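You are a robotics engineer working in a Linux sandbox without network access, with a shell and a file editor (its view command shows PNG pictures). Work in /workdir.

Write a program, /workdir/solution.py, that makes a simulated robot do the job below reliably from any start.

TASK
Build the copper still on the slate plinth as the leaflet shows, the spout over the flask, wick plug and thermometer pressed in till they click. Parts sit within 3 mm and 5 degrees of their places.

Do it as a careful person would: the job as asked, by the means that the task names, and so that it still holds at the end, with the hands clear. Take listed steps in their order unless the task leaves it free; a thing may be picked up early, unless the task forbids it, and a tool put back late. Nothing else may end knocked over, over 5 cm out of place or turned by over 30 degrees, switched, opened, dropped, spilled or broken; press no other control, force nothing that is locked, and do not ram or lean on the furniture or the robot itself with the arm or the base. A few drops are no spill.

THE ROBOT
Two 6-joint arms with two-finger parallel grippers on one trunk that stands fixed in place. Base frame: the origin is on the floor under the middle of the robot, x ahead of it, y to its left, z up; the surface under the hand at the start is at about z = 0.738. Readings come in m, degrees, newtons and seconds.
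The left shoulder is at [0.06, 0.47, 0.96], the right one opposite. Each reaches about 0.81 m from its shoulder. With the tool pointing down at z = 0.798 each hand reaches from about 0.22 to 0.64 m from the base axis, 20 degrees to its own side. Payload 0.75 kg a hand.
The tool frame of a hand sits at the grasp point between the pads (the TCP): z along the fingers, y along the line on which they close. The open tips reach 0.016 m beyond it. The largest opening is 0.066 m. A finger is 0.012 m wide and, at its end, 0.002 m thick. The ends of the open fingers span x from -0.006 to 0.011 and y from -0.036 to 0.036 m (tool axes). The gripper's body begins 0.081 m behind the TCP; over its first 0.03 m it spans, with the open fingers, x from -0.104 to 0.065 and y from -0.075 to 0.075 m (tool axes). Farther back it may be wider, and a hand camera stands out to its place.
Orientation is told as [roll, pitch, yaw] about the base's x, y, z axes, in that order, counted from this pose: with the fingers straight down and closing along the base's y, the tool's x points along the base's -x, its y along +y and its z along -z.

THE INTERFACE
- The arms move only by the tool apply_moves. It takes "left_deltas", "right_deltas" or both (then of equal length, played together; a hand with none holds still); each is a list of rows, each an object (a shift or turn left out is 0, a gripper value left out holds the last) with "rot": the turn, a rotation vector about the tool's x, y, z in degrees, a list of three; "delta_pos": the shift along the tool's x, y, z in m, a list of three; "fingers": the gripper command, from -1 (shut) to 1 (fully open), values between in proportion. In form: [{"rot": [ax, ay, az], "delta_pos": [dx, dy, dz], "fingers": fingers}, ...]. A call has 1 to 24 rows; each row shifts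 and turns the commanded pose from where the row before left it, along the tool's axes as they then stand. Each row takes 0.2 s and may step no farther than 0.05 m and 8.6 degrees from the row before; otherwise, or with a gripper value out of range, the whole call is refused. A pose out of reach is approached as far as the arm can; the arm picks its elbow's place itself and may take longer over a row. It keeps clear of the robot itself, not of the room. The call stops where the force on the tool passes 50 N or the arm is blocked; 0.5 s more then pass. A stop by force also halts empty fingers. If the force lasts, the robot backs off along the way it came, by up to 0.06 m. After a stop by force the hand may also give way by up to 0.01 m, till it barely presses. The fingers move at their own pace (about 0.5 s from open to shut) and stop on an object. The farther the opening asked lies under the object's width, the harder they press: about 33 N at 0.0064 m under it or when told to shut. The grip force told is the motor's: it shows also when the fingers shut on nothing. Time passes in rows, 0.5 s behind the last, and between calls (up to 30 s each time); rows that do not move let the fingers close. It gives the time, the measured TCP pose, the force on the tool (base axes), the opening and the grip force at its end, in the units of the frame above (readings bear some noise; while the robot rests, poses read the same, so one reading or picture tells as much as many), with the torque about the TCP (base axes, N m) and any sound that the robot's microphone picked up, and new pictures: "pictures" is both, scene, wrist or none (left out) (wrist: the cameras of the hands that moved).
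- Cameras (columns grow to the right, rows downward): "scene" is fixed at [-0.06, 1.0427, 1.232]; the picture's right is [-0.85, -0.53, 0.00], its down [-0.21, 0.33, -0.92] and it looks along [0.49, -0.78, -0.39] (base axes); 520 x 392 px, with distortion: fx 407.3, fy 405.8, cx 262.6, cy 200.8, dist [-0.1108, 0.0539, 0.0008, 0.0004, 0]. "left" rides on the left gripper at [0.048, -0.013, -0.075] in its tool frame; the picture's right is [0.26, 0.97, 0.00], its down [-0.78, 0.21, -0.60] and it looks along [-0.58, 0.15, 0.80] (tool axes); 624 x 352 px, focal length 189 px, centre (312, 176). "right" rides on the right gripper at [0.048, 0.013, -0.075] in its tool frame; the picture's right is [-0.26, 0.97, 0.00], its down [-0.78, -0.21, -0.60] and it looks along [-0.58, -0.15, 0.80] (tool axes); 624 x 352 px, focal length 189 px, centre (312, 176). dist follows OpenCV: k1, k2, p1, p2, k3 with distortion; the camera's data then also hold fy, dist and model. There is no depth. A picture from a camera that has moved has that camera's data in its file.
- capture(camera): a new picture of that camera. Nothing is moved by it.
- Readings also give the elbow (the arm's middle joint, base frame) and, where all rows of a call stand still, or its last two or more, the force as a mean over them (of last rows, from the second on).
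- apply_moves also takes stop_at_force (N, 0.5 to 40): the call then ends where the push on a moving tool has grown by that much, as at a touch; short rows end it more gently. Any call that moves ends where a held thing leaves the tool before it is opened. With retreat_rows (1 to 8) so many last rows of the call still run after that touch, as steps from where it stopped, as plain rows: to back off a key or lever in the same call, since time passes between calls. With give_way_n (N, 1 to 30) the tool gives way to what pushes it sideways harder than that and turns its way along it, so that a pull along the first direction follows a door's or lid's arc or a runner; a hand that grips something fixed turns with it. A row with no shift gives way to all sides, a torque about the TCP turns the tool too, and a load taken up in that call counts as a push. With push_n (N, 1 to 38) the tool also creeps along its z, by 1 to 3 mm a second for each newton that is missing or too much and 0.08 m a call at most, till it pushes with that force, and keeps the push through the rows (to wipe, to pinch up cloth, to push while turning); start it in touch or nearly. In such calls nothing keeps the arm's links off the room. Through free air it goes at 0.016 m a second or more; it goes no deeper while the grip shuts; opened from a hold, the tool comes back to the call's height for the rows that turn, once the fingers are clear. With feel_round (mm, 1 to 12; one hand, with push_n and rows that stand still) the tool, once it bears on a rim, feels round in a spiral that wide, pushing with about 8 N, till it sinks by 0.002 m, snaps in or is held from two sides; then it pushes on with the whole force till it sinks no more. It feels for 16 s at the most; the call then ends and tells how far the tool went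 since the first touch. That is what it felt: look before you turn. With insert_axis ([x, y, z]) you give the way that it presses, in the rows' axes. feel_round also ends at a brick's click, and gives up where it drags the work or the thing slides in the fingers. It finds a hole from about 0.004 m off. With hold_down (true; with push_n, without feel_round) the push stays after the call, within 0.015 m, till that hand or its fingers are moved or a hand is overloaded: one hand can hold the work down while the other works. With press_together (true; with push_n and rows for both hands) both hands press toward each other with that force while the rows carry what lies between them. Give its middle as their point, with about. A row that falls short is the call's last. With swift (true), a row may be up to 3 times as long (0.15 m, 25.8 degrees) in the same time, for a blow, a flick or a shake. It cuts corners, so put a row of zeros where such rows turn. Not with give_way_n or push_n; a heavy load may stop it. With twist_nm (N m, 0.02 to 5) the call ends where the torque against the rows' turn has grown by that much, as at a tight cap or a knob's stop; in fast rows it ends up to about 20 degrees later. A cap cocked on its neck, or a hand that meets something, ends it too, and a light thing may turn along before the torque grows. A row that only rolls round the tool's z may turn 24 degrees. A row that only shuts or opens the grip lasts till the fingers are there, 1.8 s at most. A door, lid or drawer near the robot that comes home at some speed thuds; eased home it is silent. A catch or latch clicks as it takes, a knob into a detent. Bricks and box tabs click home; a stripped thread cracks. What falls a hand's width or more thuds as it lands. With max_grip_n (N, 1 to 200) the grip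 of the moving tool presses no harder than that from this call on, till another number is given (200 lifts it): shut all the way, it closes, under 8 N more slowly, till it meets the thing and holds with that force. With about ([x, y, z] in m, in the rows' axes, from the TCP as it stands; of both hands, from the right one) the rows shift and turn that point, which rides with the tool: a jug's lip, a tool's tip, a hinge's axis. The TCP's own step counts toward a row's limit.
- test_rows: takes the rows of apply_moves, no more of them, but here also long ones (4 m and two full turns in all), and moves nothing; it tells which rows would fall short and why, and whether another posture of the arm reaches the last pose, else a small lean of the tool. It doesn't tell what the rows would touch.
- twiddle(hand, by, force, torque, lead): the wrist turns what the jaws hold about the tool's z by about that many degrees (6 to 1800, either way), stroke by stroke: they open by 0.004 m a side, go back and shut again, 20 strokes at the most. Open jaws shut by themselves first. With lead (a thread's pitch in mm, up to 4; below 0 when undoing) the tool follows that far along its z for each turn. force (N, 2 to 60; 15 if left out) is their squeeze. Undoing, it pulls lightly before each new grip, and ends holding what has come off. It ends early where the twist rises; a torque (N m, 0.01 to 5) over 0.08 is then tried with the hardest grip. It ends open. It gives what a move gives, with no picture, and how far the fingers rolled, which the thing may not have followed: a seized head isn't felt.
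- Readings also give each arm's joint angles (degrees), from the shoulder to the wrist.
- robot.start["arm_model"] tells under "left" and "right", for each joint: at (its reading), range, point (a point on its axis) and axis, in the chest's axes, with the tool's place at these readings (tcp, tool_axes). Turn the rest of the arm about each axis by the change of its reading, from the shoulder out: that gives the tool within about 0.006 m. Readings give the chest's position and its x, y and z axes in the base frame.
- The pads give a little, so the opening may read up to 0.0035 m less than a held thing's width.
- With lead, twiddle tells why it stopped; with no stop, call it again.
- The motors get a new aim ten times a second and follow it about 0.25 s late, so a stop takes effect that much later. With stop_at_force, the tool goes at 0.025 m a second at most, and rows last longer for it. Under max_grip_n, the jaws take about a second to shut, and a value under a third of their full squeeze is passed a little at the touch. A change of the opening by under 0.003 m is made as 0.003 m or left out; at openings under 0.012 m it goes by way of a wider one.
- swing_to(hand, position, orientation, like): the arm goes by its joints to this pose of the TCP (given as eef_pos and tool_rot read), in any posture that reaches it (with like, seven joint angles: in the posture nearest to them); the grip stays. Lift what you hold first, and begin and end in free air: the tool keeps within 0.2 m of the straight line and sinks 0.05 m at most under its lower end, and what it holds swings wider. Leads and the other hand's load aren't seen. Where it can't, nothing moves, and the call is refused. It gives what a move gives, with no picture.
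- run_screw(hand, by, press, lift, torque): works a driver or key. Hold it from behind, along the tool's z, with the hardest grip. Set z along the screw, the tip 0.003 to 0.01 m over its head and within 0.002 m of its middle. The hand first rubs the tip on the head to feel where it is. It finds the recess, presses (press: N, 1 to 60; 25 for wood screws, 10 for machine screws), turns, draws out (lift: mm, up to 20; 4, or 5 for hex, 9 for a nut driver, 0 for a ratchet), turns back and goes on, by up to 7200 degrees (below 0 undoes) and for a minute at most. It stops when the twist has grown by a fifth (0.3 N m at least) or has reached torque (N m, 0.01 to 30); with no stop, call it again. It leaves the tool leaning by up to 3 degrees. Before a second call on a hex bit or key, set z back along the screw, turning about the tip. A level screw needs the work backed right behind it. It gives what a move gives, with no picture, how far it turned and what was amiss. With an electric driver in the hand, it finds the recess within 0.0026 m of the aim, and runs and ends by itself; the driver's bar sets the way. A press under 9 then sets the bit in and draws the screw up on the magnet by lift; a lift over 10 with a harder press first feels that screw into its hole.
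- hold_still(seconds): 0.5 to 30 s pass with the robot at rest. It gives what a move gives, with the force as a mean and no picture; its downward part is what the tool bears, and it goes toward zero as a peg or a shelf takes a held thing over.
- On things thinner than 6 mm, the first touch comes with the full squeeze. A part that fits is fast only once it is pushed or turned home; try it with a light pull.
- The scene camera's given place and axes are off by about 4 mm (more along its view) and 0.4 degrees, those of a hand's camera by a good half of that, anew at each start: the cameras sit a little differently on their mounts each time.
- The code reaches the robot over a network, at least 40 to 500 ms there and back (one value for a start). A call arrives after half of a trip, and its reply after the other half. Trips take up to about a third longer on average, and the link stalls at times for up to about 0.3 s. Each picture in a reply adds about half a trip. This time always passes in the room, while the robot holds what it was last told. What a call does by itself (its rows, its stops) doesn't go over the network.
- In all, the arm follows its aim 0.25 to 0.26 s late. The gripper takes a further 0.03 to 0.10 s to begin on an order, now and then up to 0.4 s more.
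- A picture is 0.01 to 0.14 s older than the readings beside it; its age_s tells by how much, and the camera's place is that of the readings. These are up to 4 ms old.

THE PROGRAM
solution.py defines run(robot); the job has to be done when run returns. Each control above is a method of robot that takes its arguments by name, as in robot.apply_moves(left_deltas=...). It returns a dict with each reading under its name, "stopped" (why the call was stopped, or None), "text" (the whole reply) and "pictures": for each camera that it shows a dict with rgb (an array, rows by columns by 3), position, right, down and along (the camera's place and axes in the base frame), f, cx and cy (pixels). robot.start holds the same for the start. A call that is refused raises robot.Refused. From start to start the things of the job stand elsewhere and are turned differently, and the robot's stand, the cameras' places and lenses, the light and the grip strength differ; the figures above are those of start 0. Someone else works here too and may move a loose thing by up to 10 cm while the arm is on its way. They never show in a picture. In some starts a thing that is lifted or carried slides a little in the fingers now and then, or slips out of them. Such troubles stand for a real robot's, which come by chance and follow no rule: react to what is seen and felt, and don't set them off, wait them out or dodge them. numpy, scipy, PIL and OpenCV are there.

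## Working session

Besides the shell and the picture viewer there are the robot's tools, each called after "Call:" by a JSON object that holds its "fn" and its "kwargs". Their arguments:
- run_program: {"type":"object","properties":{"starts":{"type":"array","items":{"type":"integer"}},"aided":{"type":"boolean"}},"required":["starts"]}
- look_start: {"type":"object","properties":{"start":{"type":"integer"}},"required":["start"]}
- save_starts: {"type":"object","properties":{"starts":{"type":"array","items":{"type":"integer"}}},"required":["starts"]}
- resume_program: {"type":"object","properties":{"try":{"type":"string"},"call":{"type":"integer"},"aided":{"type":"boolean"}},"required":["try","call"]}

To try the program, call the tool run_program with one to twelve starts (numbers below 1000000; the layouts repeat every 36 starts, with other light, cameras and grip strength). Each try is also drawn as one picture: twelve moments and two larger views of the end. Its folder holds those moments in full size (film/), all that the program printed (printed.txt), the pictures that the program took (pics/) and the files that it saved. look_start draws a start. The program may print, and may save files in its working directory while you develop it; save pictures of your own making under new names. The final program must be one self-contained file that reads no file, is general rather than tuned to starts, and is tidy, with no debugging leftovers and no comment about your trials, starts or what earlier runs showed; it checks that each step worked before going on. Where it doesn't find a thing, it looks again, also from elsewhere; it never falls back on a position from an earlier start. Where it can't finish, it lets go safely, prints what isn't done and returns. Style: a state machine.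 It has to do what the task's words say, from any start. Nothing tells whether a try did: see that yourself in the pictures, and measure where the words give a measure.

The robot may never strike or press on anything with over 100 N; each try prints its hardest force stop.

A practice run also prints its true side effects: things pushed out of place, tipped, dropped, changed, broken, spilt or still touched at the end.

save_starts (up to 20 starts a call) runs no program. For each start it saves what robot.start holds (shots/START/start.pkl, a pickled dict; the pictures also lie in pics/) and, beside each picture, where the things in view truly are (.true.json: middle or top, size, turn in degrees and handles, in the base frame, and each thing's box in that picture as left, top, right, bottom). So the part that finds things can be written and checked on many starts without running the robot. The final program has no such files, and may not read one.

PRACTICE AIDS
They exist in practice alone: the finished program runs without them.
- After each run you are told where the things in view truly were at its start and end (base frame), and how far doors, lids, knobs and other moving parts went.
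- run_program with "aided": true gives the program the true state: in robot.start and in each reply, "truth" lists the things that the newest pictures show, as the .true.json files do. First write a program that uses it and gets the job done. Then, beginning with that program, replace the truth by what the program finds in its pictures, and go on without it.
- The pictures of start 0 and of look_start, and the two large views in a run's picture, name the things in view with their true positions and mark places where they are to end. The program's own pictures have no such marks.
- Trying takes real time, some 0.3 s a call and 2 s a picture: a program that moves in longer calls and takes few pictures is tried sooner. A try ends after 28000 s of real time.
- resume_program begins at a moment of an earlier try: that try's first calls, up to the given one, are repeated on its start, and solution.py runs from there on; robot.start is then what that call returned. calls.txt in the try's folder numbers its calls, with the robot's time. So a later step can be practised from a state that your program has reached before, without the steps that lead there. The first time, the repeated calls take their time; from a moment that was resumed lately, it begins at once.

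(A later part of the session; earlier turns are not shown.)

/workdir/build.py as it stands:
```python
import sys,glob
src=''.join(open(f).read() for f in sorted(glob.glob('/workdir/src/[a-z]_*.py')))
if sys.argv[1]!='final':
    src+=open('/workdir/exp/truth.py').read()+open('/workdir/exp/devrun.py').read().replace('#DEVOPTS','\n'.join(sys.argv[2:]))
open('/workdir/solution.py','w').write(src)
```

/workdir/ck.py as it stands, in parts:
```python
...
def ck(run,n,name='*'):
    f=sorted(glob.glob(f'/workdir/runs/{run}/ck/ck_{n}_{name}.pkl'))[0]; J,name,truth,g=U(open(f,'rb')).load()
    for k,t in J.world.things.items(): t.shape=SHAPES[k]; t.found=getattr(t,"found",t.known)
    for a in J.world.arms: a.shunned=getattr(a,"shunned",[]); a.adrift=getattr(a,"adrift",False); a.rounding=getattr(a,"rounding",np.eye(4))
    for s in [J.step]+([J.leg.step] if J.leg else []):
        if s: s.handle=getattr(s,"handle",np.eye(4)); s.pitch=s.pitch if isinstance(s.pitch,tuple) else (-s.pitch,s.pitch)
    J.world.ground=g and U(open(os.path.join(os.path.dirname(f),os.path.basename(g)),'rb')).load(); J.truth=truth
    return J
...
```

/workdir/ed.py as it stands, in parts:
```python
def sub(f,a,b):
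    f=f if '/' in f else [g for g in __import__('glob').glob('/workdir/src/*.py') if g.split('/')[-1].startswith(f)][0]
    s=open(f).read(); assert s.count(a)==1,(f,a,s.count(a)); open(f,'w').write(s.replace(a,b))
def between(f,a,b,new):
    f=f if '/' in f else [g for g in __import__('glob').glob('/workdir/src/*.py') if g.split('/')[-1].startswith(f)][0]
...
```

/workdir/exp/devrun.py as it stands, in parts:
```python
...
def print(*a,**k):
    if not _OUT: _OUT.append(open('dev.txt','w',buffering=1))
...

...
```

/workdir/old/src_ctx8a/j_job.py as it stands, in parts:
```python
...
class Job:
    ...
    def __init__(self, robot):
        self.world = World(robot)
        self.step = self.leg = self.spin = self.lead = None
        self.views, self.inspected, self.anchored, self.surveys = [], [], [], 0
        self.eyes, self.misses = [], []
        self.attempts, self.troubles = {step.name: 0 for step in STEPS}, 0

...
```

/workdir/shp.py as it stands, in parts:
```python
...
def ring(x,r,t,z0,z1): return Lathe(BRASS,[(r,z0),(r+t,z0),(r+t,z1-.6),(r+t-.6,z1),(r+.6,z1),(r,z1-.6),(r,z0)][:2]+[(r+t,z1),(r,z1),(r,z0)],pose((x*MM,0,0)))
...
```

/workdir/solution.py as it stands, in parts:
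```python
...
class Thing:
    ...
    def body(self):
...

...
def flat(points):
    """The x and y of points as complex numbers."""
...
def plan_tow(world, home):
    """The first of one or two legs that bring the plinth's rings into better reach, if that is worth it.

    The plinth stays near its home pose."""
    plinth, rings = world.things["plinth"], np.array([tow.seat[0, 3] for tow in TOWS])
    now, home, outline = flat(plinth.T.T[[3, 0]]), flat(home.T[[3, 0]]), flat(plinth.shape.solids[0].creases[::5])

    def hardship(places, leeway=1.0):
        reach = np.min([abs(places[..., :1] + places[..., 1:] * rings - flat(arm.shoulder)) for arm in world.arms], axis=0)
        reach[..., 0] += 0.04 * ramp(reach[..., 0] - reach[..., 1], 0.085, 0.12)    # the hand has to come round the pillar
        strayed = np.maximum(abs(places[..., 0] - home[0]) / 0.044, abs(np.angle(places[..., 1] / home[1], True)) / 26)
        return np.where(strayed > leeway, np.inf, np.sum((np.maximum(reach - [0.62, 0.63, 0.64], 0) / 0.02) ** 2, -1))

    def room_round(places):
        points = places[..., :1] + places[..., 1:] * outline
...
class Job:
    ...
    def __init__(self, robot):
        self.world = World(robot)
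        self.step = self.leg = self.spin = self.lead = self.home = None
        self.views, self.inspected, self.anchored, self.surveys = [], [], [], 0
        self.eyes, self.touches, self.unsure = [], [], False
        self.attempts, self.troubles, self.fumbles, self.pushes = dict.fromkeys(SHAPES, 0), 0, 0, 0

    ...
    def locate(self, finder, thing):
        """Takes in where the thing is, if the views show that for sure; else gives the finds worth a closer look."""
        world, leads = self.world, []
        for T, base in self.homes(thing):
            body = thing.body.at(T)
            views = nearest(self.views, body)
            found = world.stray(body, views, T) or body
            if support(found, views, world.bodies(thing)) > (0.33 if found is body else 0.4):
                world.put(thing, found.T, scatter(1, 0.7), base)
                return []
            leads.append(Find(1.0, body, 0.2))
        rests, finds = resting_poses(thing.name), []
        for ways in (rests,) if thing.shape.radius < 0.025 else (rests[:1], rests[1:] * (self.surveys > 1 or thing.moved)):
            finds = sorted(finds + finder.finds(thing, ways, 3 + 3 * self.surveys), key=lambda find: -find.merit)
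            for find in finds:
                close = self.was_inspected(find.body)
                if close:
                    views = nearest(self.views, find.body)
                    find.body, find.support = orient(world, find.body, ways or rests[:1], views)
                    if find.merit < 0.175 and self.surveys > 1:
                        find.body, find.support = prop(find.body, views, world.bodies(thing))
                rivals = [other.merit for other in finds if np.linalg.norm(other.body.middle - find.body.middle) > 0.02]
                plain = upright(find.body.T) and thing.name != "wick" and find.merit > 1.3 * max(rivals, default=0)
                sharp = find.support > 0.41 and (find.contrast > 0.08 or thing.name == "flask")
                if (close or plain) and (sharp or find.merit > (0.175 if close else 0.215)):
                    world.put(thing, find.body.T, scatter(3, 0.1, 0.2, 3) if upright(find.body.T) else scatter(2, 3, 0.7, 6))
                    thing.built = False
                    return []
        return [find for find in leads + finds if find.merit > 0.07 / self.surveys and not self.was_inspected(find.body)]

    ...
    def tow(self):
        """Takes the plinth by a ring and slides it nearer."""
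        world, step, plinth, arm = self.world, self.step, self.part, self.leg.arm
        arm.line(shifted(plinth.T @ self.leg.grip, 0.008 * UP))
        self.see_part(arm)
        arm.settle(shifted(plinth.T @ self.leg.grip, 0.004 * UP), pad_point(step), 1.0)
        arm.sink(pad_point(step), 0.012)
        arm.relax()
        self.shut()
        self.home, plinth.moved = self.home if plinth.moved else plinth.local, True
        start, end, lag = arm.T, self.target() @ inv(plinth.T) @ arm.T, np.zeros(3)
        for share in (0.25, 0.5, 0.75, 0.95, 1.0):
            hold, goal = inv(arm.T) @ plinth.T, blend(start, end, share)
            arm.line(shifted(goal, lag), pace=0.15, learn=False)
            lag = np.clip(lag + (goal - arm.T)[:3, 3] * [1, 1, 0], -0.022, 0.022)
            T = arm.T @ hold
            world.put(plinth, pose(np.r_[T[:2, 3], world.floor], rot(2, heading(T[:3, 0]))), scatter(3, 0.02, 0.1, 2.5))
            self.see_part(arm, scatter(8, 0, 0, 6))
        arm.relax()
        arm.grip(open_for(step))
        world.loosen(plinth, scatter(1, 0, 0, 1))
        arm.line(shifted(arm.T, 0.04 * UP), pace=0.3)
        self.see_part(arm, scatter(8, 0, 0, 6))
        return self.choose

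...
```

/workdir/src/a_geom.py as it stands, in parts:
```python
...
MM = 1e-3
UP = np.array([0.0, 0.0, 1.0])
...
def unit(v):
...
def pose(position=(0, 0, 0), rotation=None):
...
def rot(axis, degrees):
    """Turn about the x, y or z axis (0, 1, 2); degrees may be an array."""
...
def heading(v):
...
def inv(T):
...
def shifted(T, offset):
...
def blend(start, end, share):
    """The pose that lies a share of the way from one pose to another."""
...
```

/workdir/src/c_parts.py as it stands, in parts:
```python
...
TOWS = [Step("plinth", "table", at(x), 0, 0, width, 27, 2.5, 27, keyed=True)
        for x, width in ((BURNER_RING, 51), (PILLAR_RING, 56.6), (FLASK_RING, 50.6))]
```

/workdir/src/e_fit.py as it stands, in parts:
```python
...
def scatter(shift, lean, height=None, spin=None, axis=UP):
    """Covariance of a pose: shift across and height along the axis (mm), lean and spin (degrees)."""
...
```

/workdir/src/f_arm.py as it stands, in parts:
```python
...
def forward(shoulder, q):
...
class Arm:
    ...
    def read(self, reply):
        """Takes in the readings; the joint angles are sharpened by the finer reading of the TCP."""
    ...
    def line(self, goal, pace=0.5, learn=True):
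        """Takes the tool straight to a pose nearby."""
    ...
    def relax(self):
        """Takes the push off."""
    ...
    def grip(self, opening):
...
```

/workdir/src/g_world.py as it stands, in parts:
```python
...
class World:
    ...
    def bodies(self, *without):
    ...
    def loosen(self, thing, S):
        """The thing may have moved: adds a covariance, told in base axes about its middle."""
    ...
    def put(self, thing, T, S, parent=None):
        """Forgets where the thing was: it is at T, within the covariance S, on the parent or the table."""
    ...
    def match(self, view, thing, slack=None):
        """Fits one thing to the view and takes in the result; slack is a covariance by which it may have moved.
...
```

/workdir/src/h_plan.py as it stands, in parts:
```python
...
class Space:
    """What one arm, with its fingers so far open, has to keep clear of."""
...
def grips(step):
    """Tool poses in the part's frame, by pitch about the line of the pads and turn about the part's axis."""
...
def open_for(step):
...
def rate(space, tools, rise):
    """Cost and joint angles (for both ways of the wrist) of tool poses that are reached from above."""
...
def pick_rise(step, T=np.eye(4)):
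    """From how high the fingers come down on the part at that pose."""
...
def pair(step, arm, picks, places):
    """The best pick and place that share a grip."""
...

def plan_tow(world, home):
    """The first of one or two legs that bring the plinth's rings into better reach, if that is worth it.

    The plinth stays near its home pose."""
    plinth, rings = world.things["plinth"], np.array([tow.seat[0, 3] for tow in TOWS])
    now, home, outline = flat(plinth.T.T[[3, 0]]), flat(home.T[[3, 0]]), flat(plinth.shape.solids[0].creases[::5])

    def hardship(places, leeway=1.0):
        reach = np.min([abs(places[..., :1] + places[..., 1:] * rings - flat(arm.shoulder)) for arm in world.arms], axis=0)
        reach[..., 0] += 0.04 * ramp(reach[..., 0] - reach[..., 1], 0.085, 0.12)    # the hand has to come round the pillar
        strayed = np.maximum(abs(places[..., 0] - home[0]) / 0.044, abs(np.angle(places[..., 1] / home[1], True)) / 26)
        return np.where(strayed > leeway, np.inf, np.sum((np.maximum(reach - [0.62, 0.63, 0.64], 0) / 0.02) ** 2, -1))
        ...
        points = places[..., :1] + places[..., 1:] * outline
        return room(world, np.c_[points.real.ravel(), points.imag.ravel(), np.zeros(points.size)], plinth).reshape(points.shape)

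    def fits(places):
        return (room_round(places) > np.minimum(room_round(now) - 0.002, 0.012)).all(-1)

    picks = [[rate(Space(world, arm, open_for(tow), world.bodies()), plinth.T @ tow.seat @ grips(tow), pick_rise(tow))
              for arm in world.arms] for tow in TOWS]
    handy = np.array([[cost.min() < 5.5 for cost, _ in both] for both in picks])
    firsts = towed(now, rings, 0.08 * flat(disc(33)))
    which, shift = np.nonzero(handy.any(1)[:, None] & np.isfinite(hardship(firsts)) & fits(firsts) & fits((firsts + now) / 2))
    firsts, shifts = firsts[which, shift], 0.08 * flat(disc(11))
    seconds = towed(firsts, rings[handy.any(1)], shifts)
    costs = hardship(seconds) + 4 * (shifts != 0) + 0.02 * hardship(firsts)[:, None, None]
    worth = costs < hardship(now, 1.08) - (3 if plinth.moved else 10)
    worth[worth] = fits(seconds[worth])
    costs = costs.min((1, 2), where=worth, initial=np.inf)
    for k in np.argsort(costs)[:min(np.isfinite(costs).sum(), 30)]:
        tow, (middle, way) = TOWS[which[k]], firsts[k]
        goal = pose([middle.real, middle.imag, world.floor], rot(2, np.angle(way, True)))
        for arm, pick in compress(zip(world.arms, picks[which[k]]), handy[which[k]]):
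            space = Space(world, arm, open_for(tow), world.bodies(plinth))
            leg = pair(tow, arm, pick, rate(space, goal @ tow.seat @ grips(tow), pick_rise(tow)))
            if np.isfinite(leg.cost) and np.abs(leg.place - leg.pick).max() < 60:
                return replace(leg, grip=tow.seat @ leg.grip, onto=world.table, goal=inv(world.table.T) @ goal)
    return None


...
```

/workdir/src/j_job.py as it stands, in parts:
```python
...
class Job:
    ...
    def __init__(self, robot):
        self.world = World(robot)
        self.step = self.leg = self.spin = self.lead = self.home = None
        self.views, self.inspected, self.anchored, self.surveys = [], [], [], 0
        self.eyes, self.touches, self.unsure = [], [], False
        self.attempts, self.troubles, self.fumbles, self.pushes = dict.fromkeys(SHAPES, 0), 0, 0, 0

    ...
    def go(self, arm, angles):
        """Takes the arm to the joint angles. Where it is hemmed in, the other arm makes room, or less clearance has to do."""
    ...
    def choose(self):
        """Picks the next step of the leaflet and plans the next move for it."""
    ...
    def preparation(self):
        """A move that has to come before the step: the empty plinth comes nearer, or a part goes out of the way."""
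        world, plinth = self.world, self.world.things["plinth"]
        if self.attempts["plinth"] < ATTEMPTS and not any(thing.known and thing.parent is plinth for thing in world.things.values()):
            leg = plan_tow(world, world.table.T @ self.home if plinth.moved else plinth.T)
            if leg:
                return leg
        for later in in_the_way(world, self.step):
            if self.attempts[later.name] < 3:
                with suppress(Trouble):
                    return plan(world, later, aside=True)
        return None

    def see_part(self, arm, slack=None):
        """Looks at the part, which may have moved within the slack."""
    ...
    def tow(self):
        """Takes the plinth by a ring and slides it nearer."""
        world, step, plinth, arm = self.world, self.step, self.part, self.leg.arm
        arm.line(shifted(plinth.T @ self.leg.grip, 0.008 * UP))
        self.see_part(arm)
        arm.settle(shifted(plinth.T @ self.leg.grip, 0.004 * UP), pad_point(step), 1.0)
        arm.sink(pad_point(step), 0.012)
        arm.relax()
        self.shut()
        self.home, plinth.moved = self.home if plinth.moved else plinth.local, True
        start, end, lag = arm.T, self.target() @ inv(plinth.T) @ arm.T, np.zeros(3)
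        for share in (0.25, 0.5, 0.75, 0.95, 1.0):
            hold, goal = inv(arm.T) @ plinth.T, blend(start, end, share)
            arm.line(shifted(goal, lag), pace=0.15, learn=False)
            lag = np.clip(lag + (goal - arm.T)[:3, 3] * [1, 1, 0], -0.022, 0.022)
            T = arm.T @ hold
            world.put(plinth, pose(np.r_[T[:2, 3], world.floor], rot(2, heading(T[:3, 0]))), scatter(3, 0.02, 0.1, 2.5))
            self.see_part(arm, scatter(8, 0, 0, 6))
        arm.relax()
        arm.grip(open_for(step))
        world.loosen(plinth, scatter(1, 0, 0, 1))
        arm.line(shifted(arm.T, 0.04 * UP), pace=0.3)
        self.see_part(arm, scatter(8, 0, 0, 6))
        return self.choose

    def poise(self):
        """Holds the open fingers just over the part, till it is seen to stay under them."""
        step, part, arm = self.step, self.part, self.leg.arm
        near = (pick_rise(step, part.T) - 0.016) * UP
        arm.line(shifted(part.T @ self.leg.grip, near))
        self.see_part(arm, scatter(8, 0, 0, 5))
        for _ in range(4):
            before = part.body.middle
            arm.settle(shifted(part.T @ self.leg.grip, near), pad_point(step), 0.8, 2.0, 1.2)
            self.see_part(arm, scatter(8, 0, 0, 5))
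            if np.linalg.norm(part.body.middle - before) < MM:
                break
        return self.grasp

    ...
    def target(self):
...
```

```bash
cd /workdir && cat > e.py <<'EOF'
from ed import *
sub('h_','''def plan_tow(world, home):
    """The first of one or two legs that bring the plinth's rings into better reach, if that is worth it.

    The plinth stays near its home pose."""''','''def plan_tow(world, home, slips):
    """The first of one or two legs that bring the plinth's rings into better reach, if that is worth it.

    The plinth stays near its home pose. Slips are the tows at which the fingers came off."""''')
sub('h_','''    handy = np.array([[cost.min() < 5.5 for cost, _ in both] for both in picks])
''','''    handy = np.array([[cost.min() + 1.5 * sum(slip is tow for slip in slips) < 5.5 for cost, _ in both] for tow, both in zip(TOWS, picks)])
''')
sub('h_','''        for arm, pick in compress(zip(world.arms, picks[which[k]]), handy[which[k]]):
            space = Space(world, arm, open_for(tow), world.bodies(plinth))
            leg = pair(tow, arm, pick, rate(space, goal @ tow.seat @ grips(tow), pick_rise(tow)))
''','''        pull = unit(((goal - plinth.T) @ tow.seat)[:3, 3])
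        across = 1 - ((plinth.T @ grips(tow))[..., None, :3, 1] @ pull) ** 2     # across the pads, only friction holds the ring
        for arm, (cost, q) in compress(zip(world.arms, picks[which[k]]), handy[which[k]]):
            space = Space(world, arm, open_for(tow), world.bodies(plinth))
            leg = pair(tow, arm, (cost + 5 * across, q), rate(space, goal @ tow.seat @ grips(tow), pick_rise(tow)))
''')
sub('j_','''plan_tow(world, world.table.T @ self.home if plinth.moved else plinth.T)''','''plan_tow(world, world.table.T @ self.home if plinth.moved else plinth.T, self.slips)''')
sub('j_','''        self.eyes, self.touches, self.unsure = [], [], False
''','''        self.eyes, self.touches, self.slips, self.unsure = [], [], [], False
''')
between('j_','''        start, end, lag = arm.T, self.target() @ inv(plinth.T) @ arm.T, np.zeros(3)
''','''    def poise(self):''','''        return self.drag

    def drag(self):
        """Slides the gripped plinth to its target, or till the fingers come off the ring, and lets go."""
        world, step, plinth, arm = self.world, self.step, self.part, self.leg.arm
        start, end, lag = arm.T, self.target() @ inv(plinth.T) @ arm.T, np.zeros(3)
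        try:
            for share in (0.25, 0.5, 0.75, 0.95, 1.0):
                hold, goal = inv(arm.T) @ plinth.T, blend(start, end, share)
                arm.line(shifted(goal, lag), pace=0.15, learn=False)
                lag = np.clip(lag + (goal - arm.T)[:3, 3] * [1, 1, 0], -0.022, 0.022)
                T = arm.T @ hold
                world.put(plinth, pose(np.r_[T[:2, 3], world.floor], rot(2, heading(T[:3, 0]))), scatter(3, 0.02, 0.1, 2.5))
                self.see_part(arm, scatter(8, 0, 0, 6))
        except Trouble:
            self.slips.append(step)
            world.loosen(plinth, scatter(4, 0, 0, 3))
        arm.relax()
        arm.grip(open_for(step) if arm.opening > step.width * MM / 2 else arm.opening)
        world.loosen(plinth, scatter(1, 0, 0, 1))
        arm.line(shifted(arm.T, 0.04 * UP), pace=0.3)
        arm.grip(open_for(step))
        self.see_part(arm, scatter(8, 0, 0, 6))
        return self.choose

''')
sub('j_','''"""Takes the plinth by a ring and slides it nearer."""''','''"""Takes the plinth by a ring."""''')
sub('j_','''        world, step, plinth, arm = self.world, self.step, self.part, self.leg.arm
        arm.line(shifted(plinth.T @ self.leg.grip, 0.008 * UP))''','''        step, plinth, arm = self.step, self.part, self.leg.arm
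        arm.line(shifted(plinth.T @ self.leg.grip, 0.008 * UP))''')
EOF
cat ed.py; python e.py && python build.py dev && sed -n '/def tow/,/def poise/p' src/j_job.py | tail -8 && cat > z.py <<'EOF'
from ck import *
import glob,time
for run,n in [('084_start344',58),('084_start344',91),('084_start344',163),('083_start348',62),('083_start348',129),('084_start362',68),('084_start362',97),('084_start341',59),('084_start341',90)]:
  J=ck(run,str(n),'choose'); W=J.world; pl=W.things['plinth']
  for slips in ([],[TOWS[2]]*2)[:1+(n==163)]:
    t=time.time(); leg=plan_tow(W,W.table.T@J.home if pl.moved else pl.T,slips)
    if not leg: print(run,n,None); continue
    A,B=forward(leg.arm.shoulder,leg.pick),forward(leg.arm.shoulder,leg.place); d=(B-A)[:3,3]
    print(run,n,leg.arm.hand,leg.step.seat[0,3],'cost %.1f'%leg.cost,np.round(d*1000),'lean %.0f'%np.degrees(np.arccos(-A[2,2])),'off closing line %.0f'%np.degrees(np.arccos(abs(unit(d)@A[:3,1]))),np.round(leg.pick),'%.0fs'%(time.time()-t))
EOF
python z.py
```

```text
def sub(f,a,b):
    f=f if '/' in f else [g for g in __import__('glob').glob('/workdir/src/*.py') if g.split('/')[-1].startswith(f)][0]
    s=open(f).read(); assert s.count(a)==1,(f,a,s.count(a)); open(f,'w').write(s.replace(a,b))
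def between(f,a,b,new):
    f=f if '/' in f else [g for g in __import__('glob').glob('/workdir/src/*.py') if g.split('/')[-1].startswith(f)][0]
    s=open(f).read(); assert s.count(a)==1,(f,a,s.count(a)); i=s.index(a); j=s.index(b,i+1) if b else len(s); open(f,'w').write(s[:i]+new+s[j:])
        arm.grip(open_for(step) if arm.opening > step.width * MM / 2 else arm.opening)
        world.loosen(plinth, scatter(1, 0, 0, 1))
        arm.line(shifted(arm.T, 0.04 * UP), pace=0.3)
        arm.grip(open_for(step))
        self.see_part(arm, scatter(8, 0, 0, 6))
        return self.choose

    def poise(self):
084_start344 58 right 0.035 cost 5.1 [-20. -44.   0.] lean 46 off closing line 27 [ 42.  63.  53. -50.  36.  74.] 4s
084_start344 91 right -0.085 cost 1.6 [15. 40.  0.] lean 12 off closing line 13 [ 42.  49.  69. -11.  54.  56.] 2s
084_start344 163 right 0.108 cost 7.5 [-15. -47.   0.] lean 45 off closing line 35 [  33.   66.   47.  -27.   25. -144.] 3s
084_start344 163 right -0.085 cost 1.9 [40. 15.  1.] lean 24 off closing line 11 [ 32.  52.  67.  27.  55. -82.] 2s
083_start348 62 left 0.035 cost 3.8 [-25.  38.   0.] lean 30 off closing line 34 [-45.  61.  53.  28.  48. 119.] 1s
083_start348 129 left 0.108 cost 6.4 [-25.  53.   0.] lean 46 off closing line 41 [-40.  65.  51.  41.  27. -56.] 5s
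084_start362 68 left -0.085 cost 10.1 [-44.  21.   0.] lean 46 off closing line 58 [-47.  68.  44. -17.  24.  22.] 5s
084_start362 97 right 0.035 cost 3.7 [ 15. -53.   0.] lean 46 off closing line 6 [ 44.  60.  56. -40.  25.  54.] 2s
084_start341 59 right -0.085 cost 6.9 [-30. -67.   0.] lean 46 off closing line 43 [ 33.  65.  47. -25.  26.  33.] 5s
084_start341 90 right 0.035 cost 0.9 [-10.  20.   0.] lean 12 off closing line 0 [35. 50. 64. -2. 54. 10.] 4s
```

```bash
cd /workdir && cat > z.py <<'EOF'
from ck import *
import glob,re,os
for run in sorted(os.listdir('runs')):
    if not re.match(r'0(6|7|8)\d_start\d+$',run): continue
    try: txt=open(f'runs/{run}/printed.txt').read()
    except OSError: continue
    o=[]
    for m in re.finditer(r'\ntow plinth call (\d+)\n(.*?)\n(choose|recover)',txt,re.S):
        try: J=ck(run,m[1],'tow')
        except Exception as e: o.append('?'); continue
        leg=J.leg; A,B=forward(leg.arm.shoulder,leg.pick),forward(leg.arm.shoulder,leg.place); d=(B-A)[:3,3]
        z=re.findall(r',([\d.]+)\(o',m[2]); 
        o.append('r%d l%.0f%s a%.0f z%s %s'%(leg.step.seat[0,3]*1000,np.degrees(np.arccos(-A[2,2])),'+-'[int(A[2,0]<0)],np.degrees(np.arccos(abs(unit(d)@A[:3,1]))),z[-1][:2] if z else '','SLIP%d'%m[2].count(' line ') if 'TROUBLE' in m[2] else 'ok'))
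    if o: print(run[:3],run[9:],' | '.join(o))
EOF
python z.py
```

```text
(no output)
```

```bash
cd /workdir && grep -n "tow plinth" runs/084_start344/printed.txt | head -2 | cat -A | cut -c1-100; ls runs/084_start344/ck | head -8; sed -i "s/r'\\\\ntow plinth call (\\\\d+)\\\\n(.\*?)\\\\n(choose|recover)'/r'tow plinth +call (\\\\d+)(.*?)(choose|recover) plinth'/" z.py; grep -n finditer z.py; timeout 500 python z.py
```

```text
ck_0_begin.pkl
ck_113_recover.pkl
ck_116_survey.pkl
ck_163_approach.pkl
ck_163_calibrate.pkl
ck_163_choose.pkl
ck_163_review.pkl
ck_163_search.pkl
8:    for m in re.finditer(r'tow plinth +call (\d+)(.*?)(choose|recover) plinth',txt,re.S):
```

```bash
cd /workdir && grep -n "tow" runs/084_start344/printed.txt | head -2 | cut -c1-100; sed -i "s/r'tow plinth +call (\\\\d+)(.\*?)(choose|recover) plinth'/r'tow +plinth[^\\\\n]*call (\\\\d+)(.*?)(choose|recover) +plinth'/" z.py; grep -n finditer z.py; timeout 500 python z.py
```

```text
8:    for m in re.finditer(r'tow +plinth[^\n]*call (\d+)(.*?)(choose|recover) +plinth',txt,re.S):
```

```bash
cd /workdir; cat sec.sh; ls runs/084_start344 | tr '\n' ' '; grep -n "tow" runs/084_start344/*.txt | head -3 | cut -c1-140
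```

```text
#!/bin/bash
# sec.sh RUN from to : dev log between two calls
awk -v a=$2 -v b=$3 '/^[a-z_]+ .*call [0-9]+/{for(i=1;i<=NF;i++) if($i=="call") n=$(i+1)} n>=a&&n<=b' /workdir/runs/$1/dev.txt | sed -E 's/ +/ /g; s/ t=[0-9]+ real=[0-9]+//' | cut -c1-${4:-170}
calls.txt ck dev.txt film film.png log.pkl looks pics printed.txt solution.py sv runs/084_start344/dev.txt:65:tow plinth call 62 t=126 real=169
runs/084_start344/dev.txt:84:tow plinth call 95 t=172 real=211
runs/084_start344/dev.txt:95:TROUBLE 113 tow the right arm fell short (stopped in row 9 (right hand): the held thing left the tool; the comm
```

```bash
cd /workdir && sed -i 's/printed.txt/dev.txt/' z.py && timeout 500 python z.py
```

```text
060 219 r35 l46- a26 z25 ok | r-85 l12- a3 z22 ok
061 235 r35 l45+ a20 z25 ok | r-85 l12- a34 z22 ok
061 237 r108 l12- a51 z22 ok | r35 l24- a37 z23 ok | r108 l0- a33 z20 ok | r-85 l55- a20 z25 ok | r35 l24- a4 z23 ok
061 244 r-85 l36- a73 z25 ok
061 248 r-85 l46- a74 z24 ok
065 222 r-85 l24- a5 z23 ok | r35 l36- a52 z24 ok | r108 l45+ a14 z26 ok
077 231 r-85 l46- a8 z25 ok | r35 l24- a46 z24 ok
078 271 r35 l45+ a21 z25 ok | r-85 l12- a31 z22 ok
078 273 r108 l12- a51 z22 ok | r35 l30+ a84 z24 ok | r108 l12- a57 z23 ok | r35 l24- a46 z23 ok | r108 l12- a41 z22 ok | r108 l55- a4 z25 ok | r35 l36- a34 z24 ok | r108 l12- a2 z22 ok | r35 l24- a21 z23 ok | r108 l12- a18 z25 ok
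078 284 r35 l45+ a82 z24 ok | r35 l46- a85 z25 ok | r-85 l46- a38 z25 ok | r108 l24- a86 z23 ok | r-85 l36- a24 z24 ok
080 255 r35 l46- a26 z25 ok | r-85 l12- a7 z22 ok
080 280 r-85 l36- a72 z24 ok
080 309 r108 l12- a51 z23 ok | r35 l24- a50 z27 ok | r108 l12- a49 z23 ok | r108 l12- a26 z23 ok | r35 l24- a20 z24 ok | r108 l12- a20 z22 ok
081 255 r35 l46- a26 z26 ok | r-85 l12- a8 z22 ok | r108 l46- a30 z25 ok
081 320 r35 l45+ a83 z26 ok | r108 l36- a80 z24 SLIP0 | r108 l36- a79 z24 SLIP2 | r35 l36- a90 z25 ok | r-85 l46- a43 z25 ok | r108 l12- a40 z23 ok
082 255 r35 l46- a26 z25 ok | r-85 l12- a8 z22 ok
082 327 r35 l46- a26 z25 ok | r-85 l12- a7 z22 ok
083 348 r35 l24- a78 z23 SLIP1 | r108 l46- a41 z25 SLIP0 | r108 l36- a58 z24 SLIP0 | r35 l24- a81 z23 ok
084 341 r-85 l46- a43 z25 ok | r35 l12- a15 z21 ok
084 344 r35 l36- a42 z24 ok | r-85 l12- a65 z22 SLIP3 | r108 l45+ a35 z26 SLIP1 | r108 l45+ a34 z26 SLIP0 | r108 l45+ a35 z26 SLIP1 | r108 l45+ a34 z26 SLIP0 | r108 l45+ a34 z26 SLIP1 | r108 l45+ a36 z26 SLIP1 | r108 l45+ a34 z26 SLIP1
084 362 r-85 l46- a58 z25 ok | r35 l36- a21 z24 ok
```

```bash
cd /workdir && sed -i 's/(cost + 5 \* across, q)/(cost + 4 * across, q)/' src/h_plan.py && python build.py dev "DEV['stop']=('burner','approach')"
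```

```text
(no output)
```

Call:
{"fn": "run_program", "kwargs": {"starts": [344,348,320,362], "aided": true}}

```text
start 344: the program ran to its end; ended at 304 s after 196 calls; force stops 0; side effects: none; picture: runs/085_start344/film.png
truly, at the start (base frame, m): slate plinth middle [0.596, -0.089, 0.745], turned 3.0 degrees; brass burner middle [0.366, -0.14, 0.745], turned 132.0 degrees; black stove ring middle [0.452, 0.141, 0.76], turned 33.0 degrees; copper boiler middle [0.606, 0.265, 0.771], turned -168.0 degrees; brass sieve middle [0.397, -0.07, 0.749], turned -99.0 degrees; copper column middle [0.494, 0.339, 0.756], turned -138.0 degrees; onion dome middle [0.379, 0.261, 0.763], turned -141.0 degrees; wooden pillar middle [0.368, -0.343, 0.772], turned -95.0 degrees; copper cooler middle [0.352, -0.495, 0.773], turned -173.0 degrees; cooling coil middle [0.435, -0.278, 0.778], turned -90.0 degrees; receiving flask middle [0.514, -0.236, 0.763], turned 142.0 degrees; swan neck pipe middle [0.575, -0.4, 0.784], turned -107.0 degrees; wick plug middle [0.304, -0.266, 0.741], turned 117.0 degrees; round thermometer middle [0.525, -0.386, 0.753], turned -152.0 degrees; knurled spindle middle [0.54, 0.423, 0.782], turned -96.0 degrees; black hand wheel middle [0.456, 0.44, 0.747], turned -96.0 degrees
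truly, at the end (base frame, m): slate plinth middle [0.572, -0.124, 0.745], turned -8.0 degrees; brass burner middle [0.366, -0.14, 0.745], turned 132.0 degrees; black stove ring middle [0.452, 0.141, 0.76], turned 33.0 degrees; copper boiler middle [0.606, 0.265, 0.771], turned -168.0 degrees; brass sieve middle [0.397, -0.07, 0.749], turned -99.0 degrees; copper column middle [0.494, 0.339, 0.756], turned -138.0 degrees; onion dome middle [0.379, 0.261, 0.763], turned -141.0 degrees; wooden pillar middle [0.368, -0.343, 0.772], turned -95.0 degrees; copper cooler middle [0.352, -0.495, 0.773], turned -173.0 degrees; cooling coil middle [0.435, -0.278, 0.778], turned -90.0 degrees; receiving flask middle [0.514, -0.236, 0.763], turned 142.0 degrees; wick plug middle [0.304, -0.266, 0.741], turned 117.0 degrees; pipe holder middle [0.551, -0.393, 0.764], turned -107.0 degrees; black hand wheel middle [0.456, 0.44, 0.747], turned -96.0 degrees; black thumb nut middle [0.465, 0.517, 0.748], turned -96.0 degrees; knurled spindle middle [0.54, 0.423, 0.782], turned -96.0 degrees
Not in place: burner, flask, pillar, wick, stove, boiler, sieve, column, dome, cooler, coil, pipe, thermometer
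VERDICT burner 125.0 z-20.5 t0 y0; flask 191.3 z-19.5 t0 y0; pillar 320.6 z-20.5 t0 y-0; wick 237.1 z-30.5 t90 y0; stove 255.7 z-20.5 t0 y0; boiler 395.2 z-70.5 t0 y-0; sieve 100.1 z-130.0 t0 y-0; column 451.2 z-140.5 t0 y-0; dome 388.7 z-180.5 t0 y-0; cooler 431.3 z-94.2 t0 y-165; coil 227.4 z-105.2 t0 y-0; pipe 253.5 z-178.5 t0 y-99; thermometer 276.3 z-251.5 t0 y-0;

start 348: the program ran to its end; ended at 262 s after 128 calls; force stops 0; side effects: none; picture: runs/085_start348/film.png
truly, at the start (base frame, m): slate plinth middle [0.526, 0.07, 0.747], turned 0.0 degrees; brass burner middle [0.323, 0.016, 0.747], turned 155.0 degrees; black stove ring middle [0.318, 0.369, 0.762], turned 162.0 degrees; copper boiler middle [0.46, 0.45, 0.773], turned 113.0 degrees; brass sieve middle [0.321, 0.233, 0.751], turned 159.0 degrees; copper column middle [0.452, 0.341, 0.758], turned 78.0 degrees; onion dome middle [0.346, 0.473, 0.765], turned 60.0 degrees; wooden pillar middle [0.308, 0.097, 0.774], turned 88.0 degrees; copper cooler middle [0.372, -0.274, 0.775], turned -20.0 degrees; cooling coil middle [0.325, -0.102, 0.78], turned -3.0 degrees; receiving flask middle [0.426, -0.063, 0.764], turned -177.0 degrees; swan neck pipe middle [0.55, -0.229, 0.786], turned -92.0 degrees; wick plug middle [0.509, -0.243, 0.751], turned 98.0 degrees; round thermometer middle [0.579, -0.047, 0.747], turned -106.0 degrees; leaflet middle [0.648, 0.417, 0.866], turned -92.0 degrees; pipe holder middle [0.525, -0.229, 0.766], turned -92.0 degrees
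truly, at the end (base frame, m): slate plinth middle [0.504, 0.105, 0.747], turned 9.0 degrees; brass burner middle [0.323, 0.016, 0.747], turned 155.0 degrees; black stove ring middle [0.318, 0.369, 0.762], turned 162.0 degrees; copper boiler middle [0.46, 0.45, 0.773], turned 113.0 degrees; brass sieve middle [0.321, 0.233, 0.751], turned 159.0 degrees; copper column middle [0.452, 0.341, 0.758], turned 78.0 degrees; onion dome middle [0.346, 0.473, 0.765], turned 60.0 degrees; wooden pillar middle [0.308, 0.097, 0.774], turned 88.0 degrees; copper cooler middle [0.372, -0.274, 0.775], turned -20.0 degrees; cooling coil middle [0.325, -0.102, 0.78], turned -3.0 degrees; receiving flask middle [0.426, -0.063, 0.764], turned -177.0 degrees; swan neck pipe middle [0.55, -0.229, 0.786], turned -92.0 degrees; wick plug middle [0.509, -0.243, 0.751], turned 98.0 degrees; round thermometer middle [0.579, -0.047, 0.747], turned -106.0 degrees; leaflet middle [0.648, 0.417, 0.866], turned -92.0 degrees; pipe holder middle [0.525, -0.229, 0.766], turned -92.0 degrees
Not in place: burner, flask, pillar, wick, stove, boiler, sieve, column, dome, cooler, coil, pipe, thermometer
VERDICT burner 123.1 z-20.5 t0 y0; flask 261.3 z-20.5 t0 y0; pillar 231.0 z-20.5 t0 y0; wick 333.4 z-22.5 t90 y0; stove 295.5 z-20.5 t0 y0; boiler 360.5 z-70.5 t0 y0; sieve 172.6 z-130.0 t0 y0; column 251.3 z-140.5 t0 y0; dome 388.4 z-180.5 t0 y0; cooler 420.9 z-94.2 t0 y-29; coil 301.3 z-105.2 t0 y-0; pipe 292.7 z-178.5 t0 y-101; thermometer 211.0 z-259.5 t0 y-0;

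start 320: the program ran to its end; ended at 294 s after 155 calls; force stops 0; side effects: none; picture: runs/085_start320/film.png
truly, at the start (base frame, m): slate plinth middle [0.545, -0.021, 0.749], turned -169.0 degrees; brass burner middle [0.462, 0.176, 0.75], turned 57.0 degrees; black stove ring middle [0.243, 0.208, 0.765], turned -174.0 degrees; copper boiler middle [0.47, 0.288, 0.776], turned 99.0 degrees; brass sieve middle [0.272, 0.082, 0.753], turned -100.0 degrees; copper column middle [0.367, 0.135, 0.761], turned 180.0 degrees; onion dome middle [0.343, 0.343, 0.768], turned 21.0 degrees; wooden pillar middle [0.274, -0.221, 0.777], turned -146.0 degrees; copper cooler middle [0.333, -0.428, 0.777], turned -108.0 degrees; cooling coil middle [0.595, -0.191, 0.783], turned 131.0 degrees; receiving flask middle [0.325, -0.001, 0.767], turned 166.0 degrees; swan neck pipe middle [0.482, -0.344, 0.789], turned -90.0 degrees; wick plug middle [0.587, -0.324, 0.745], turned -134.0 degrees; round thermometer middle [0.575, -0.395, 0.749], turned 82.0 degrees; knurled spindle middle [0.353, 0.456, 0.786], turned -89.0 degrees; leaflet middle [0.664, 0.321, 0.868], turned -89.0 degrees
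truly, at the end (base frame, m): slate plinth middle [0.508, -0.044, 0.749], turned 167.0 degrees; brass burner middle [0.462, 0.176, 0.75], turned 57.0 degrees; black stove ring middle [0.243, 0.208, 0.765], turned -174.0 degrees; copper boiler middle [0.47, 0.288, 0.776], turned 99.0 degrees; brass sieve middle [0.272, 0.082, 0.753], turned -100.0 degrees; copper column middle [0.367, 0.135, 0.761], turned 180.0 degrees; onion dome middle [0.343, 0.343, 0.768], turned 21.0 degrees; wooden pillar middle [0.274, -0.221, 0.777], turned -146.0 degrees; copper cooler middle [0.333, -0.428, 0.777], turned -108.0 degrees; cooling coil middle [0.595, -0.191, 0.783], turned 131.0 degrees; receiving flask middle [0.325, -0.001, 0.767], turned 166.0 degrees; swan neck pipe middle [0.482, -0.344, 0.789], turned -90.0 degrees; round thermometer middle [0.575, -0.395, 0.749], turned 82.0 degrees; knurled spindle middle [0.353, 0.456, 0.786], turned -89.0 degrees; pipe holder middle [0.457, -0.345, 0.769], turned -90.0 degrees; brass spacer middle [0.352, 0.531, 0.766], turned -89.0 degrees
Not in place: burner, flask, pillar, wick, stove, boiler, sieve, column, dome, cooler, coil, pipe, thermometer
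VERDICT burner 271.6 z-19.5 t0 y-0; flask 80.0 z-19.5 t0 y-0; pillar 272.3 z-19.5 t0 y0; wick 270.5 z-30.5 t90 y0; stove 441.0 z-19.5 t0 y0; boiler 371.3 z-69.5 t0 y-0; sieve 350.3 z-130.0 t0 y0; column 298.9 z-139.5 t0 y0; dome 475.8 z-179.5 t0 y-0; cooler 393.9 z-94.2 t0 y85; coil 196.6 z-104.2 t0 y-0; pipe 246.7 z-177.5 t0 y103; thermometer 332.3 z-259.5 t0 y-0;

start 362: the program ran to its end; ended at 290 s after 131 calls; force stops 0; side effects: none; picture: runs/085_start362/film.png
truly, at the start (base frame, m): slate plinth middle [0.611, -0.056, 0.759], turned 18.0 degrees; brass burner middle [0.63, 0.17, 0.76], turned -3.0 degrees; black stove ring middle [0.631, 0.336, 0.775], turned 23.0 degrees; copper boiler middle [0.517, 0.28, 0.786], turned -97.0 degrees; brass sieve middle [0.576, 0.085, 0.763], turned 72.0 degrees; copper column middle [0.33, -0.013, 0.771], turned -100.0 degrees; onion dome middle [0.493, 0.391, 0.778], turned 76.0 degrees; wooden pillar middle [0.408, -0.313, 0.787], turned -103.0 degrees; copper cooler middle [0.414, -0.441, 0.787], turned 111.0 degrees; cooling coil middle [0.39, -0.126, 0.793], turned -71.0 degrees; receiving flask middle [0.63, -0.326, 0.777], turned -122.0 degrees; swan neck pipe middle [0.551, -0.289, 0.799], turned -87.0 degrees; wick plug middle [0.7, -0.325, 0.755], turned -97.0 degrees; round thermometer middle [0.434, -0.234, 0.759], turned -137.0 degrees; pipe holder middle [0.526, -0.291, 0.779], turned -87.0 degrees; knurled spindle middle [0.461, 0.509, 0.796], turned -86.0 degrees
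truly, at the end (base frame, m): slate plinth middle [0.578, -0.082, 0.759], turned -1.0 degrees; brass burner middle [0.63, 0.17, 0.76], turned -3.0 degrees; black stove ring middle [0.631, 0.336, 0.775], turned 23.0 degrees; copper boiler middle [0.517, 0.28, 0.786], turned -97.0 degrees; brass sieve middle [0.576, 0.085, 0.763], turned 72.0 degrees; copper column middle [0.33, -0.013, 0.771], turned -100.0 degrees; onion dome middle [0.493, 0.391, 0.778], turned 76.0 degrees; wooden pillar middle [0.408, -0.313, 0.787], turned -103.0 degrees; copper cooler middle [0.414, -0.441, 0.787], turned 111.0 degrees; cooling coil middle [0.39, -0.126, 0.793], turned -71.0 degrees; receiving flask middle [0.63, -0.326, 0.777], turned -122.0 degrees; swan neck pipe middle [0.551, -0.289, 0.799], turned -87.0 degrees; wick plug middle [0.7, -0.325, 0.755], turned -97.0 degrees; round thermometer middle [0.434, -0.234, 0.759], turned -137.0 degrees; pipe holder middle [0.526, -0.291, 0.779], turned -87.0 degrees; knurled spindle middle [0.461, 0.509, 0.796], turned -86.0 degrees
Not in place: burner, flask, pillar, wick, stove, boiler, sieve, column, dome, cooler, coil, pipe, thermometer
VERDICT burner 285.5 z-19.5 t0 y-0; flask 248.5 z-19.5 t0 y-0; pillar 308.4 z-19.5 t0 y-0; wick 329.3 z-30.5 t90 y-0; stove 438.8 z-19.5 t0 y0; boiler 361.3 z-69.5 t0 y-0; sieve 185.2 z-130.0 t0 y0; column 176.4 z-139.5 t0 y-0; dome 471.5 z-179.5 t0 y0; cooler 424.7 z-94.2 t0 y112; coil 227.2 z-104.2 t0 y-0; pipe 158.8 z-177.5 t0 y-86; thermometer 164.4 z-259.5 t0 y-0;
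```

```bash
cd /workdir && ./ds.sh $(ls runs | grep ^085) | cut -c1-500; for r in $(ls runs | grep ^085); do grep -c STOPPED runs/$r/dev.txt; done
```

```text
== 085_start320
surv@8 no-ther no-wick insp@52 | plin@58L>tc9 | plin@89R>tc1 | plin@120R>tc9 | burn@152L>tc5 <Not in place: burner, flask, pillar, wick, stove, boiler, sieve, colum> <VERDICT burner 271.6 z-19.5 t0 y-0; flask 80.0 z-19.5 t0 y-0; pillar 272.3 z-19.5 t0 y0; wick 270.5 z-30.5 t90 y0; stove 441.0 z-19.5 t0 y0; boiler 371.3 z-69.5 t0 y-0; s>
== 085_start344
surv@8 no-wick insp@52 | plin@58R>tc5 | plin@89R>tc1 | plin@119R>tc7 | plin@142R>tc7 | plin@164R>tc3 | burn@193Rc1 <Not in place: burner, flask, pillar, wick, stove, boiler, sieve, colum> <VERDICT burner 125.0 z-20.5 t0 y0; flask 191.3 z-19.5 t0 y0; pillar 320.6 z-20.5 t0 y-0; wick 237.1 z-30.5 t90 y0; stove 255.7 z-20.5 t0 y0; boiler 395.2 z-70.5 t0 y-0; s>
== 085_start348
surv@8 no-wick insp@52 | plin@62L>tc4 | plin@97L>tc4 | burn@125Lc1 <Not in place: burner, flask, pillar, wick, stove, boiler, sieve, colum> <VERDICT burner 123.1 z-20.5 t0 y0; flask 261.3 z-20.5 t0 y0; pillar 231.0 z-20.5 t0 y0; wick 333.4 z-22.5 t90 y0; stove 295.5 z-20.5 t0 y0; boiler 360.5 z-70.5 t0 y0; sie>
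== 085_start362
surv@8 no-cool no-flas no-wick insp@52 insp@58 | plin@68L>tc9 | plin@98R>tc4 | burn@128Lc4 <Not in place: burner, flask, pillar, wick, stove, boiler, sieve, colum> <VERDICT burner 285.5 z-19.5 t0 y-0; flask 248.5 z-19.5 t0 y-0; pillar 308.4 z-19.5 t0 y-0; wick 329.3 z-30.5 t90 y-0; stove 438.8 z-19.5 t0 y0; boiler 361.3 z-69.5 t0 y-0>
0
2
1
0
```

```bash
cd /workdir && cat > e.py <<'EOF'
from ed import *
sub('h_','def plan_tow(world, home, slips):','def plan_tow(world, berths, slips):')
sub('h_','The plinth stays near its home pose. Slips','The plinth stays near one of the berths, the poses in which it was found. Slips')
sub('h_','''    now, home, outline = flat(plinth.T.T[[3, 0]]), flat(home.T[[3, 0]]), flat(plinth.shape.solids[0].creases[::5])
''','''    now, outline = flat(plinth.T.T[[3, 0]]), flat(plinth.shape.solids[0].creases[::5])
    middles, ways = np.transpose([flat(berth.T[[3, 0]]) for berth in berths])
''')
sub('h_','''np.maximum(abs(places[..., 0] - home[0]) / 0.044, abs(np.angle(places[..., 1] / home[1], True)) / 26)''',
 '''np.maximum(abs(places[..., :1] - middles) / 0.044, abs(np.angle(places[..., 1:] / ways, True)) / 26).min(-1)''')
sub('j_','''            leg = plan_tow(world, world.table.T @ self.home if plinth.moved else plinth.T, self.slips)
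''','''            leg = plan_tow(world, [world.table.T @ berth for berth in self.berths] + [plinth.T] * (not plinth.moved), self.slips)
''')
sub('j_','self.step = self.leg = self.spin = self.lead = self.home = None','self.step = self.leg = self.spin = self.lead = None')
sub('j_','self.eyes, self.touches, self.slips, self.unsure = [], [], [], False','self.eyes, self.touches, self.berths, self.slips, self.unsure = [], [], [], [], False')
sub('j_','''        self.home, plinth.moved = self.home if plinth.moved else plinth.local, True
''','''        self.berths, plinth.moved = self.berths + [plinth.local] * (not plinth.moved), True
''')
sub('j_','''                    world.put(thing, find.body.T, scatter(3, 0.1''','''                    if thing.name == "plinth" and np.linalg.norm(find.body.middle - thing.body.middle) > 0.03:
                        self.berths, thing.moved = self.berths or [thing.local], False      # someone else has moved it
                    world.put(thing, find.body.T, scatter(3, 0.1''')
EOF
python e.py && python build.py dev && grep -n "\.home\b" solution.py; cat > z.py <<'EOF'
from ck import *
import time
J=ck('084_start344','689','calibrate'); W=J.world; pl=W.things['plinth']; J.berths=[J.home]; J.slips=[]; J.attempts['plinth']=3
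st=J.calibrate
while st.__name__ not in ('approach','inspect','survey','finish'):
    st=st()
print(st.__name__,J.step.name,pl.moved,len(J.berths),pl.T[:3,3],J.target()[:3,3],heading(J.target()[:3,0]),J.leg.cost)
EOF
python z.py | tail -3 | cut -c1-200
```

```text
Traceback (most recent call last):
  File "/workdir/z.py", line 6, in <module>
    st=st()
  File "/workdir/src/j_job.py", line 193, in search
    finder = Finder(world, self.views)
  File "/workdir/src/i_find.py", line 215, in __init__
    self.top = hull_of(np.vstack([np.argwhere(labels == 1 + sizes[1:, 2].argmax()), CELLS[:2]]))
                                                            ~~~~~~~~~~~~~~~~~~~^^
ValueError: attempt to get argmax of an empty sequence
```

```bash
cd /workdir && cat ck.py | cut -c1-200; grep -n "views\|/sv\|sv/" exp/devrun.py | cut -c1-220; ls runs/084_start344/sv | tail -8 | tr '\n' ' '
```

```text
from ov import *
import types
class U(pickle.Unpickler):
    def find_class(s,m,n): return globals()[n] if n in('Job','World','Arm','Thing','Step','Leg','Ground','Body','Shape','Lathe','Block') else super().find_class(m,n)
def ck(run,n,name='*'):
    f=sorted(glob.glob(f'/workdir/runs/{run}/ck/ck_{n}_{name}.pkl'))[0]; J,name,truth,g=U(open(f,'rb')).load()
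    for k,t in J.world.things.items(): t.shape=SHAPES[k]; t.found=getattr(t,"found",t.known)
    for a in J.world.arms: a.shunned=getattr(a,"shunned",[]); a.adrift=getattr(a,"adrift",False); a.rounding=getattr(a,"rounding",np.eye(4))
    for s in [J.step]+([J.leg.step] if J.leg else []):
        if s: s.handle=getattr(s,"handle",np.eye(4)); s.pitch=s.pitch if isinstance(s.pitch,tuple) else (-s.pitch,s.pitch)
    J.world.ground=g and U(open(os.path.join(os.path.dirname(f),os.path.basename(g)),'rb')).load(); J.truth=truth
    return J
ST={s.name:s for s in STEPS}
def gmap(W):
    G=W.ground; im=np.dstack([G.room*0,np.minimum(G.room*4000,120),G.height*850]).astype(np.uint8)
    for b in W.bodies():
        c=np.round((apply(b.T,b.shape.points)-G.origin)/CELL).astype(int); im[c[:,0],c[:,1]]=255,200,200
    return im[::-1,::-1].copy()
if __name__=='__main__':
    mont([label(gmap(ck(*a.split(':')).world),a) for a in sys.argv[1:]],3,'v/o.png',1.4)
93:def stray(self,thing,views,seat):
94:    r=_stray(self,thing,views,seat)
107:        os.makedirs('sv',exist_ok=True); pickle.dump(dict(n=R.n,hand=arm.hand,q=[a.q for a in self.arms],opening=[a.opening for a in self.arms],pic=dict(R.pic,rgb=cv2.imencode('.png',R.pic['rgb'])[1]),truth=getattr(R
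127:def review(self,views):
128:    r=_review(self,views); print('   review',len(views),[t.name for t in r]); return r
165:            views,job.views,lead,job.lead,ground,job.world.ground=job.views,[],job.lead,None,job.world.ground,None
169:            job.views,job.lead,job.world.ground=views,lead,ground
0867.pkl 0869.pkl 0871.pkl 0873.pkl 0875.pkl 0877.pkl 0879.pkl 0881.pkl 
```

```bash
cd /workdir && cat > z.py <<'EOF'
from ck import *
J=ck('084_start344','689','choose'); W=J.world; pl=W.things['plinth']; J.berths=[J.home]; J.slips=[]; J.attempts['plinth']=3; pl.moved=False
for k in range(4):
    st=J.choose()
    print(st.__name__,J.step.name,pl.moved,len(J.berths),pl.T[:3,3],J.target()[:3,3],heading(J.target()[:3,0]),J.leg.cost)
    if J.step.name!='plinth': break
    J.berths+=[pl.local]*(not pl.moved); pl.moved=True; W.put(pl,J.target(),scatter(1,1))
EOF
python z.py | tail -4 | cut -c1-200
```

```text
approach plinth False 1 [ 0.65 -0.08  0.72] [ 0.58 -0.08  0.73] -0.7465683279428952 2.726924187169722
approach plinth True 2 [ 0.58 -0.08  0.73] [ 0.57 -0.13  0.73] -13.18500829058322 3.458049058734707
approach burner True 2 [ 0.57 -0.13  0.73] [ 0.49 -0.11  0.75] -13.18500829058322 0.9398464890300492
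```

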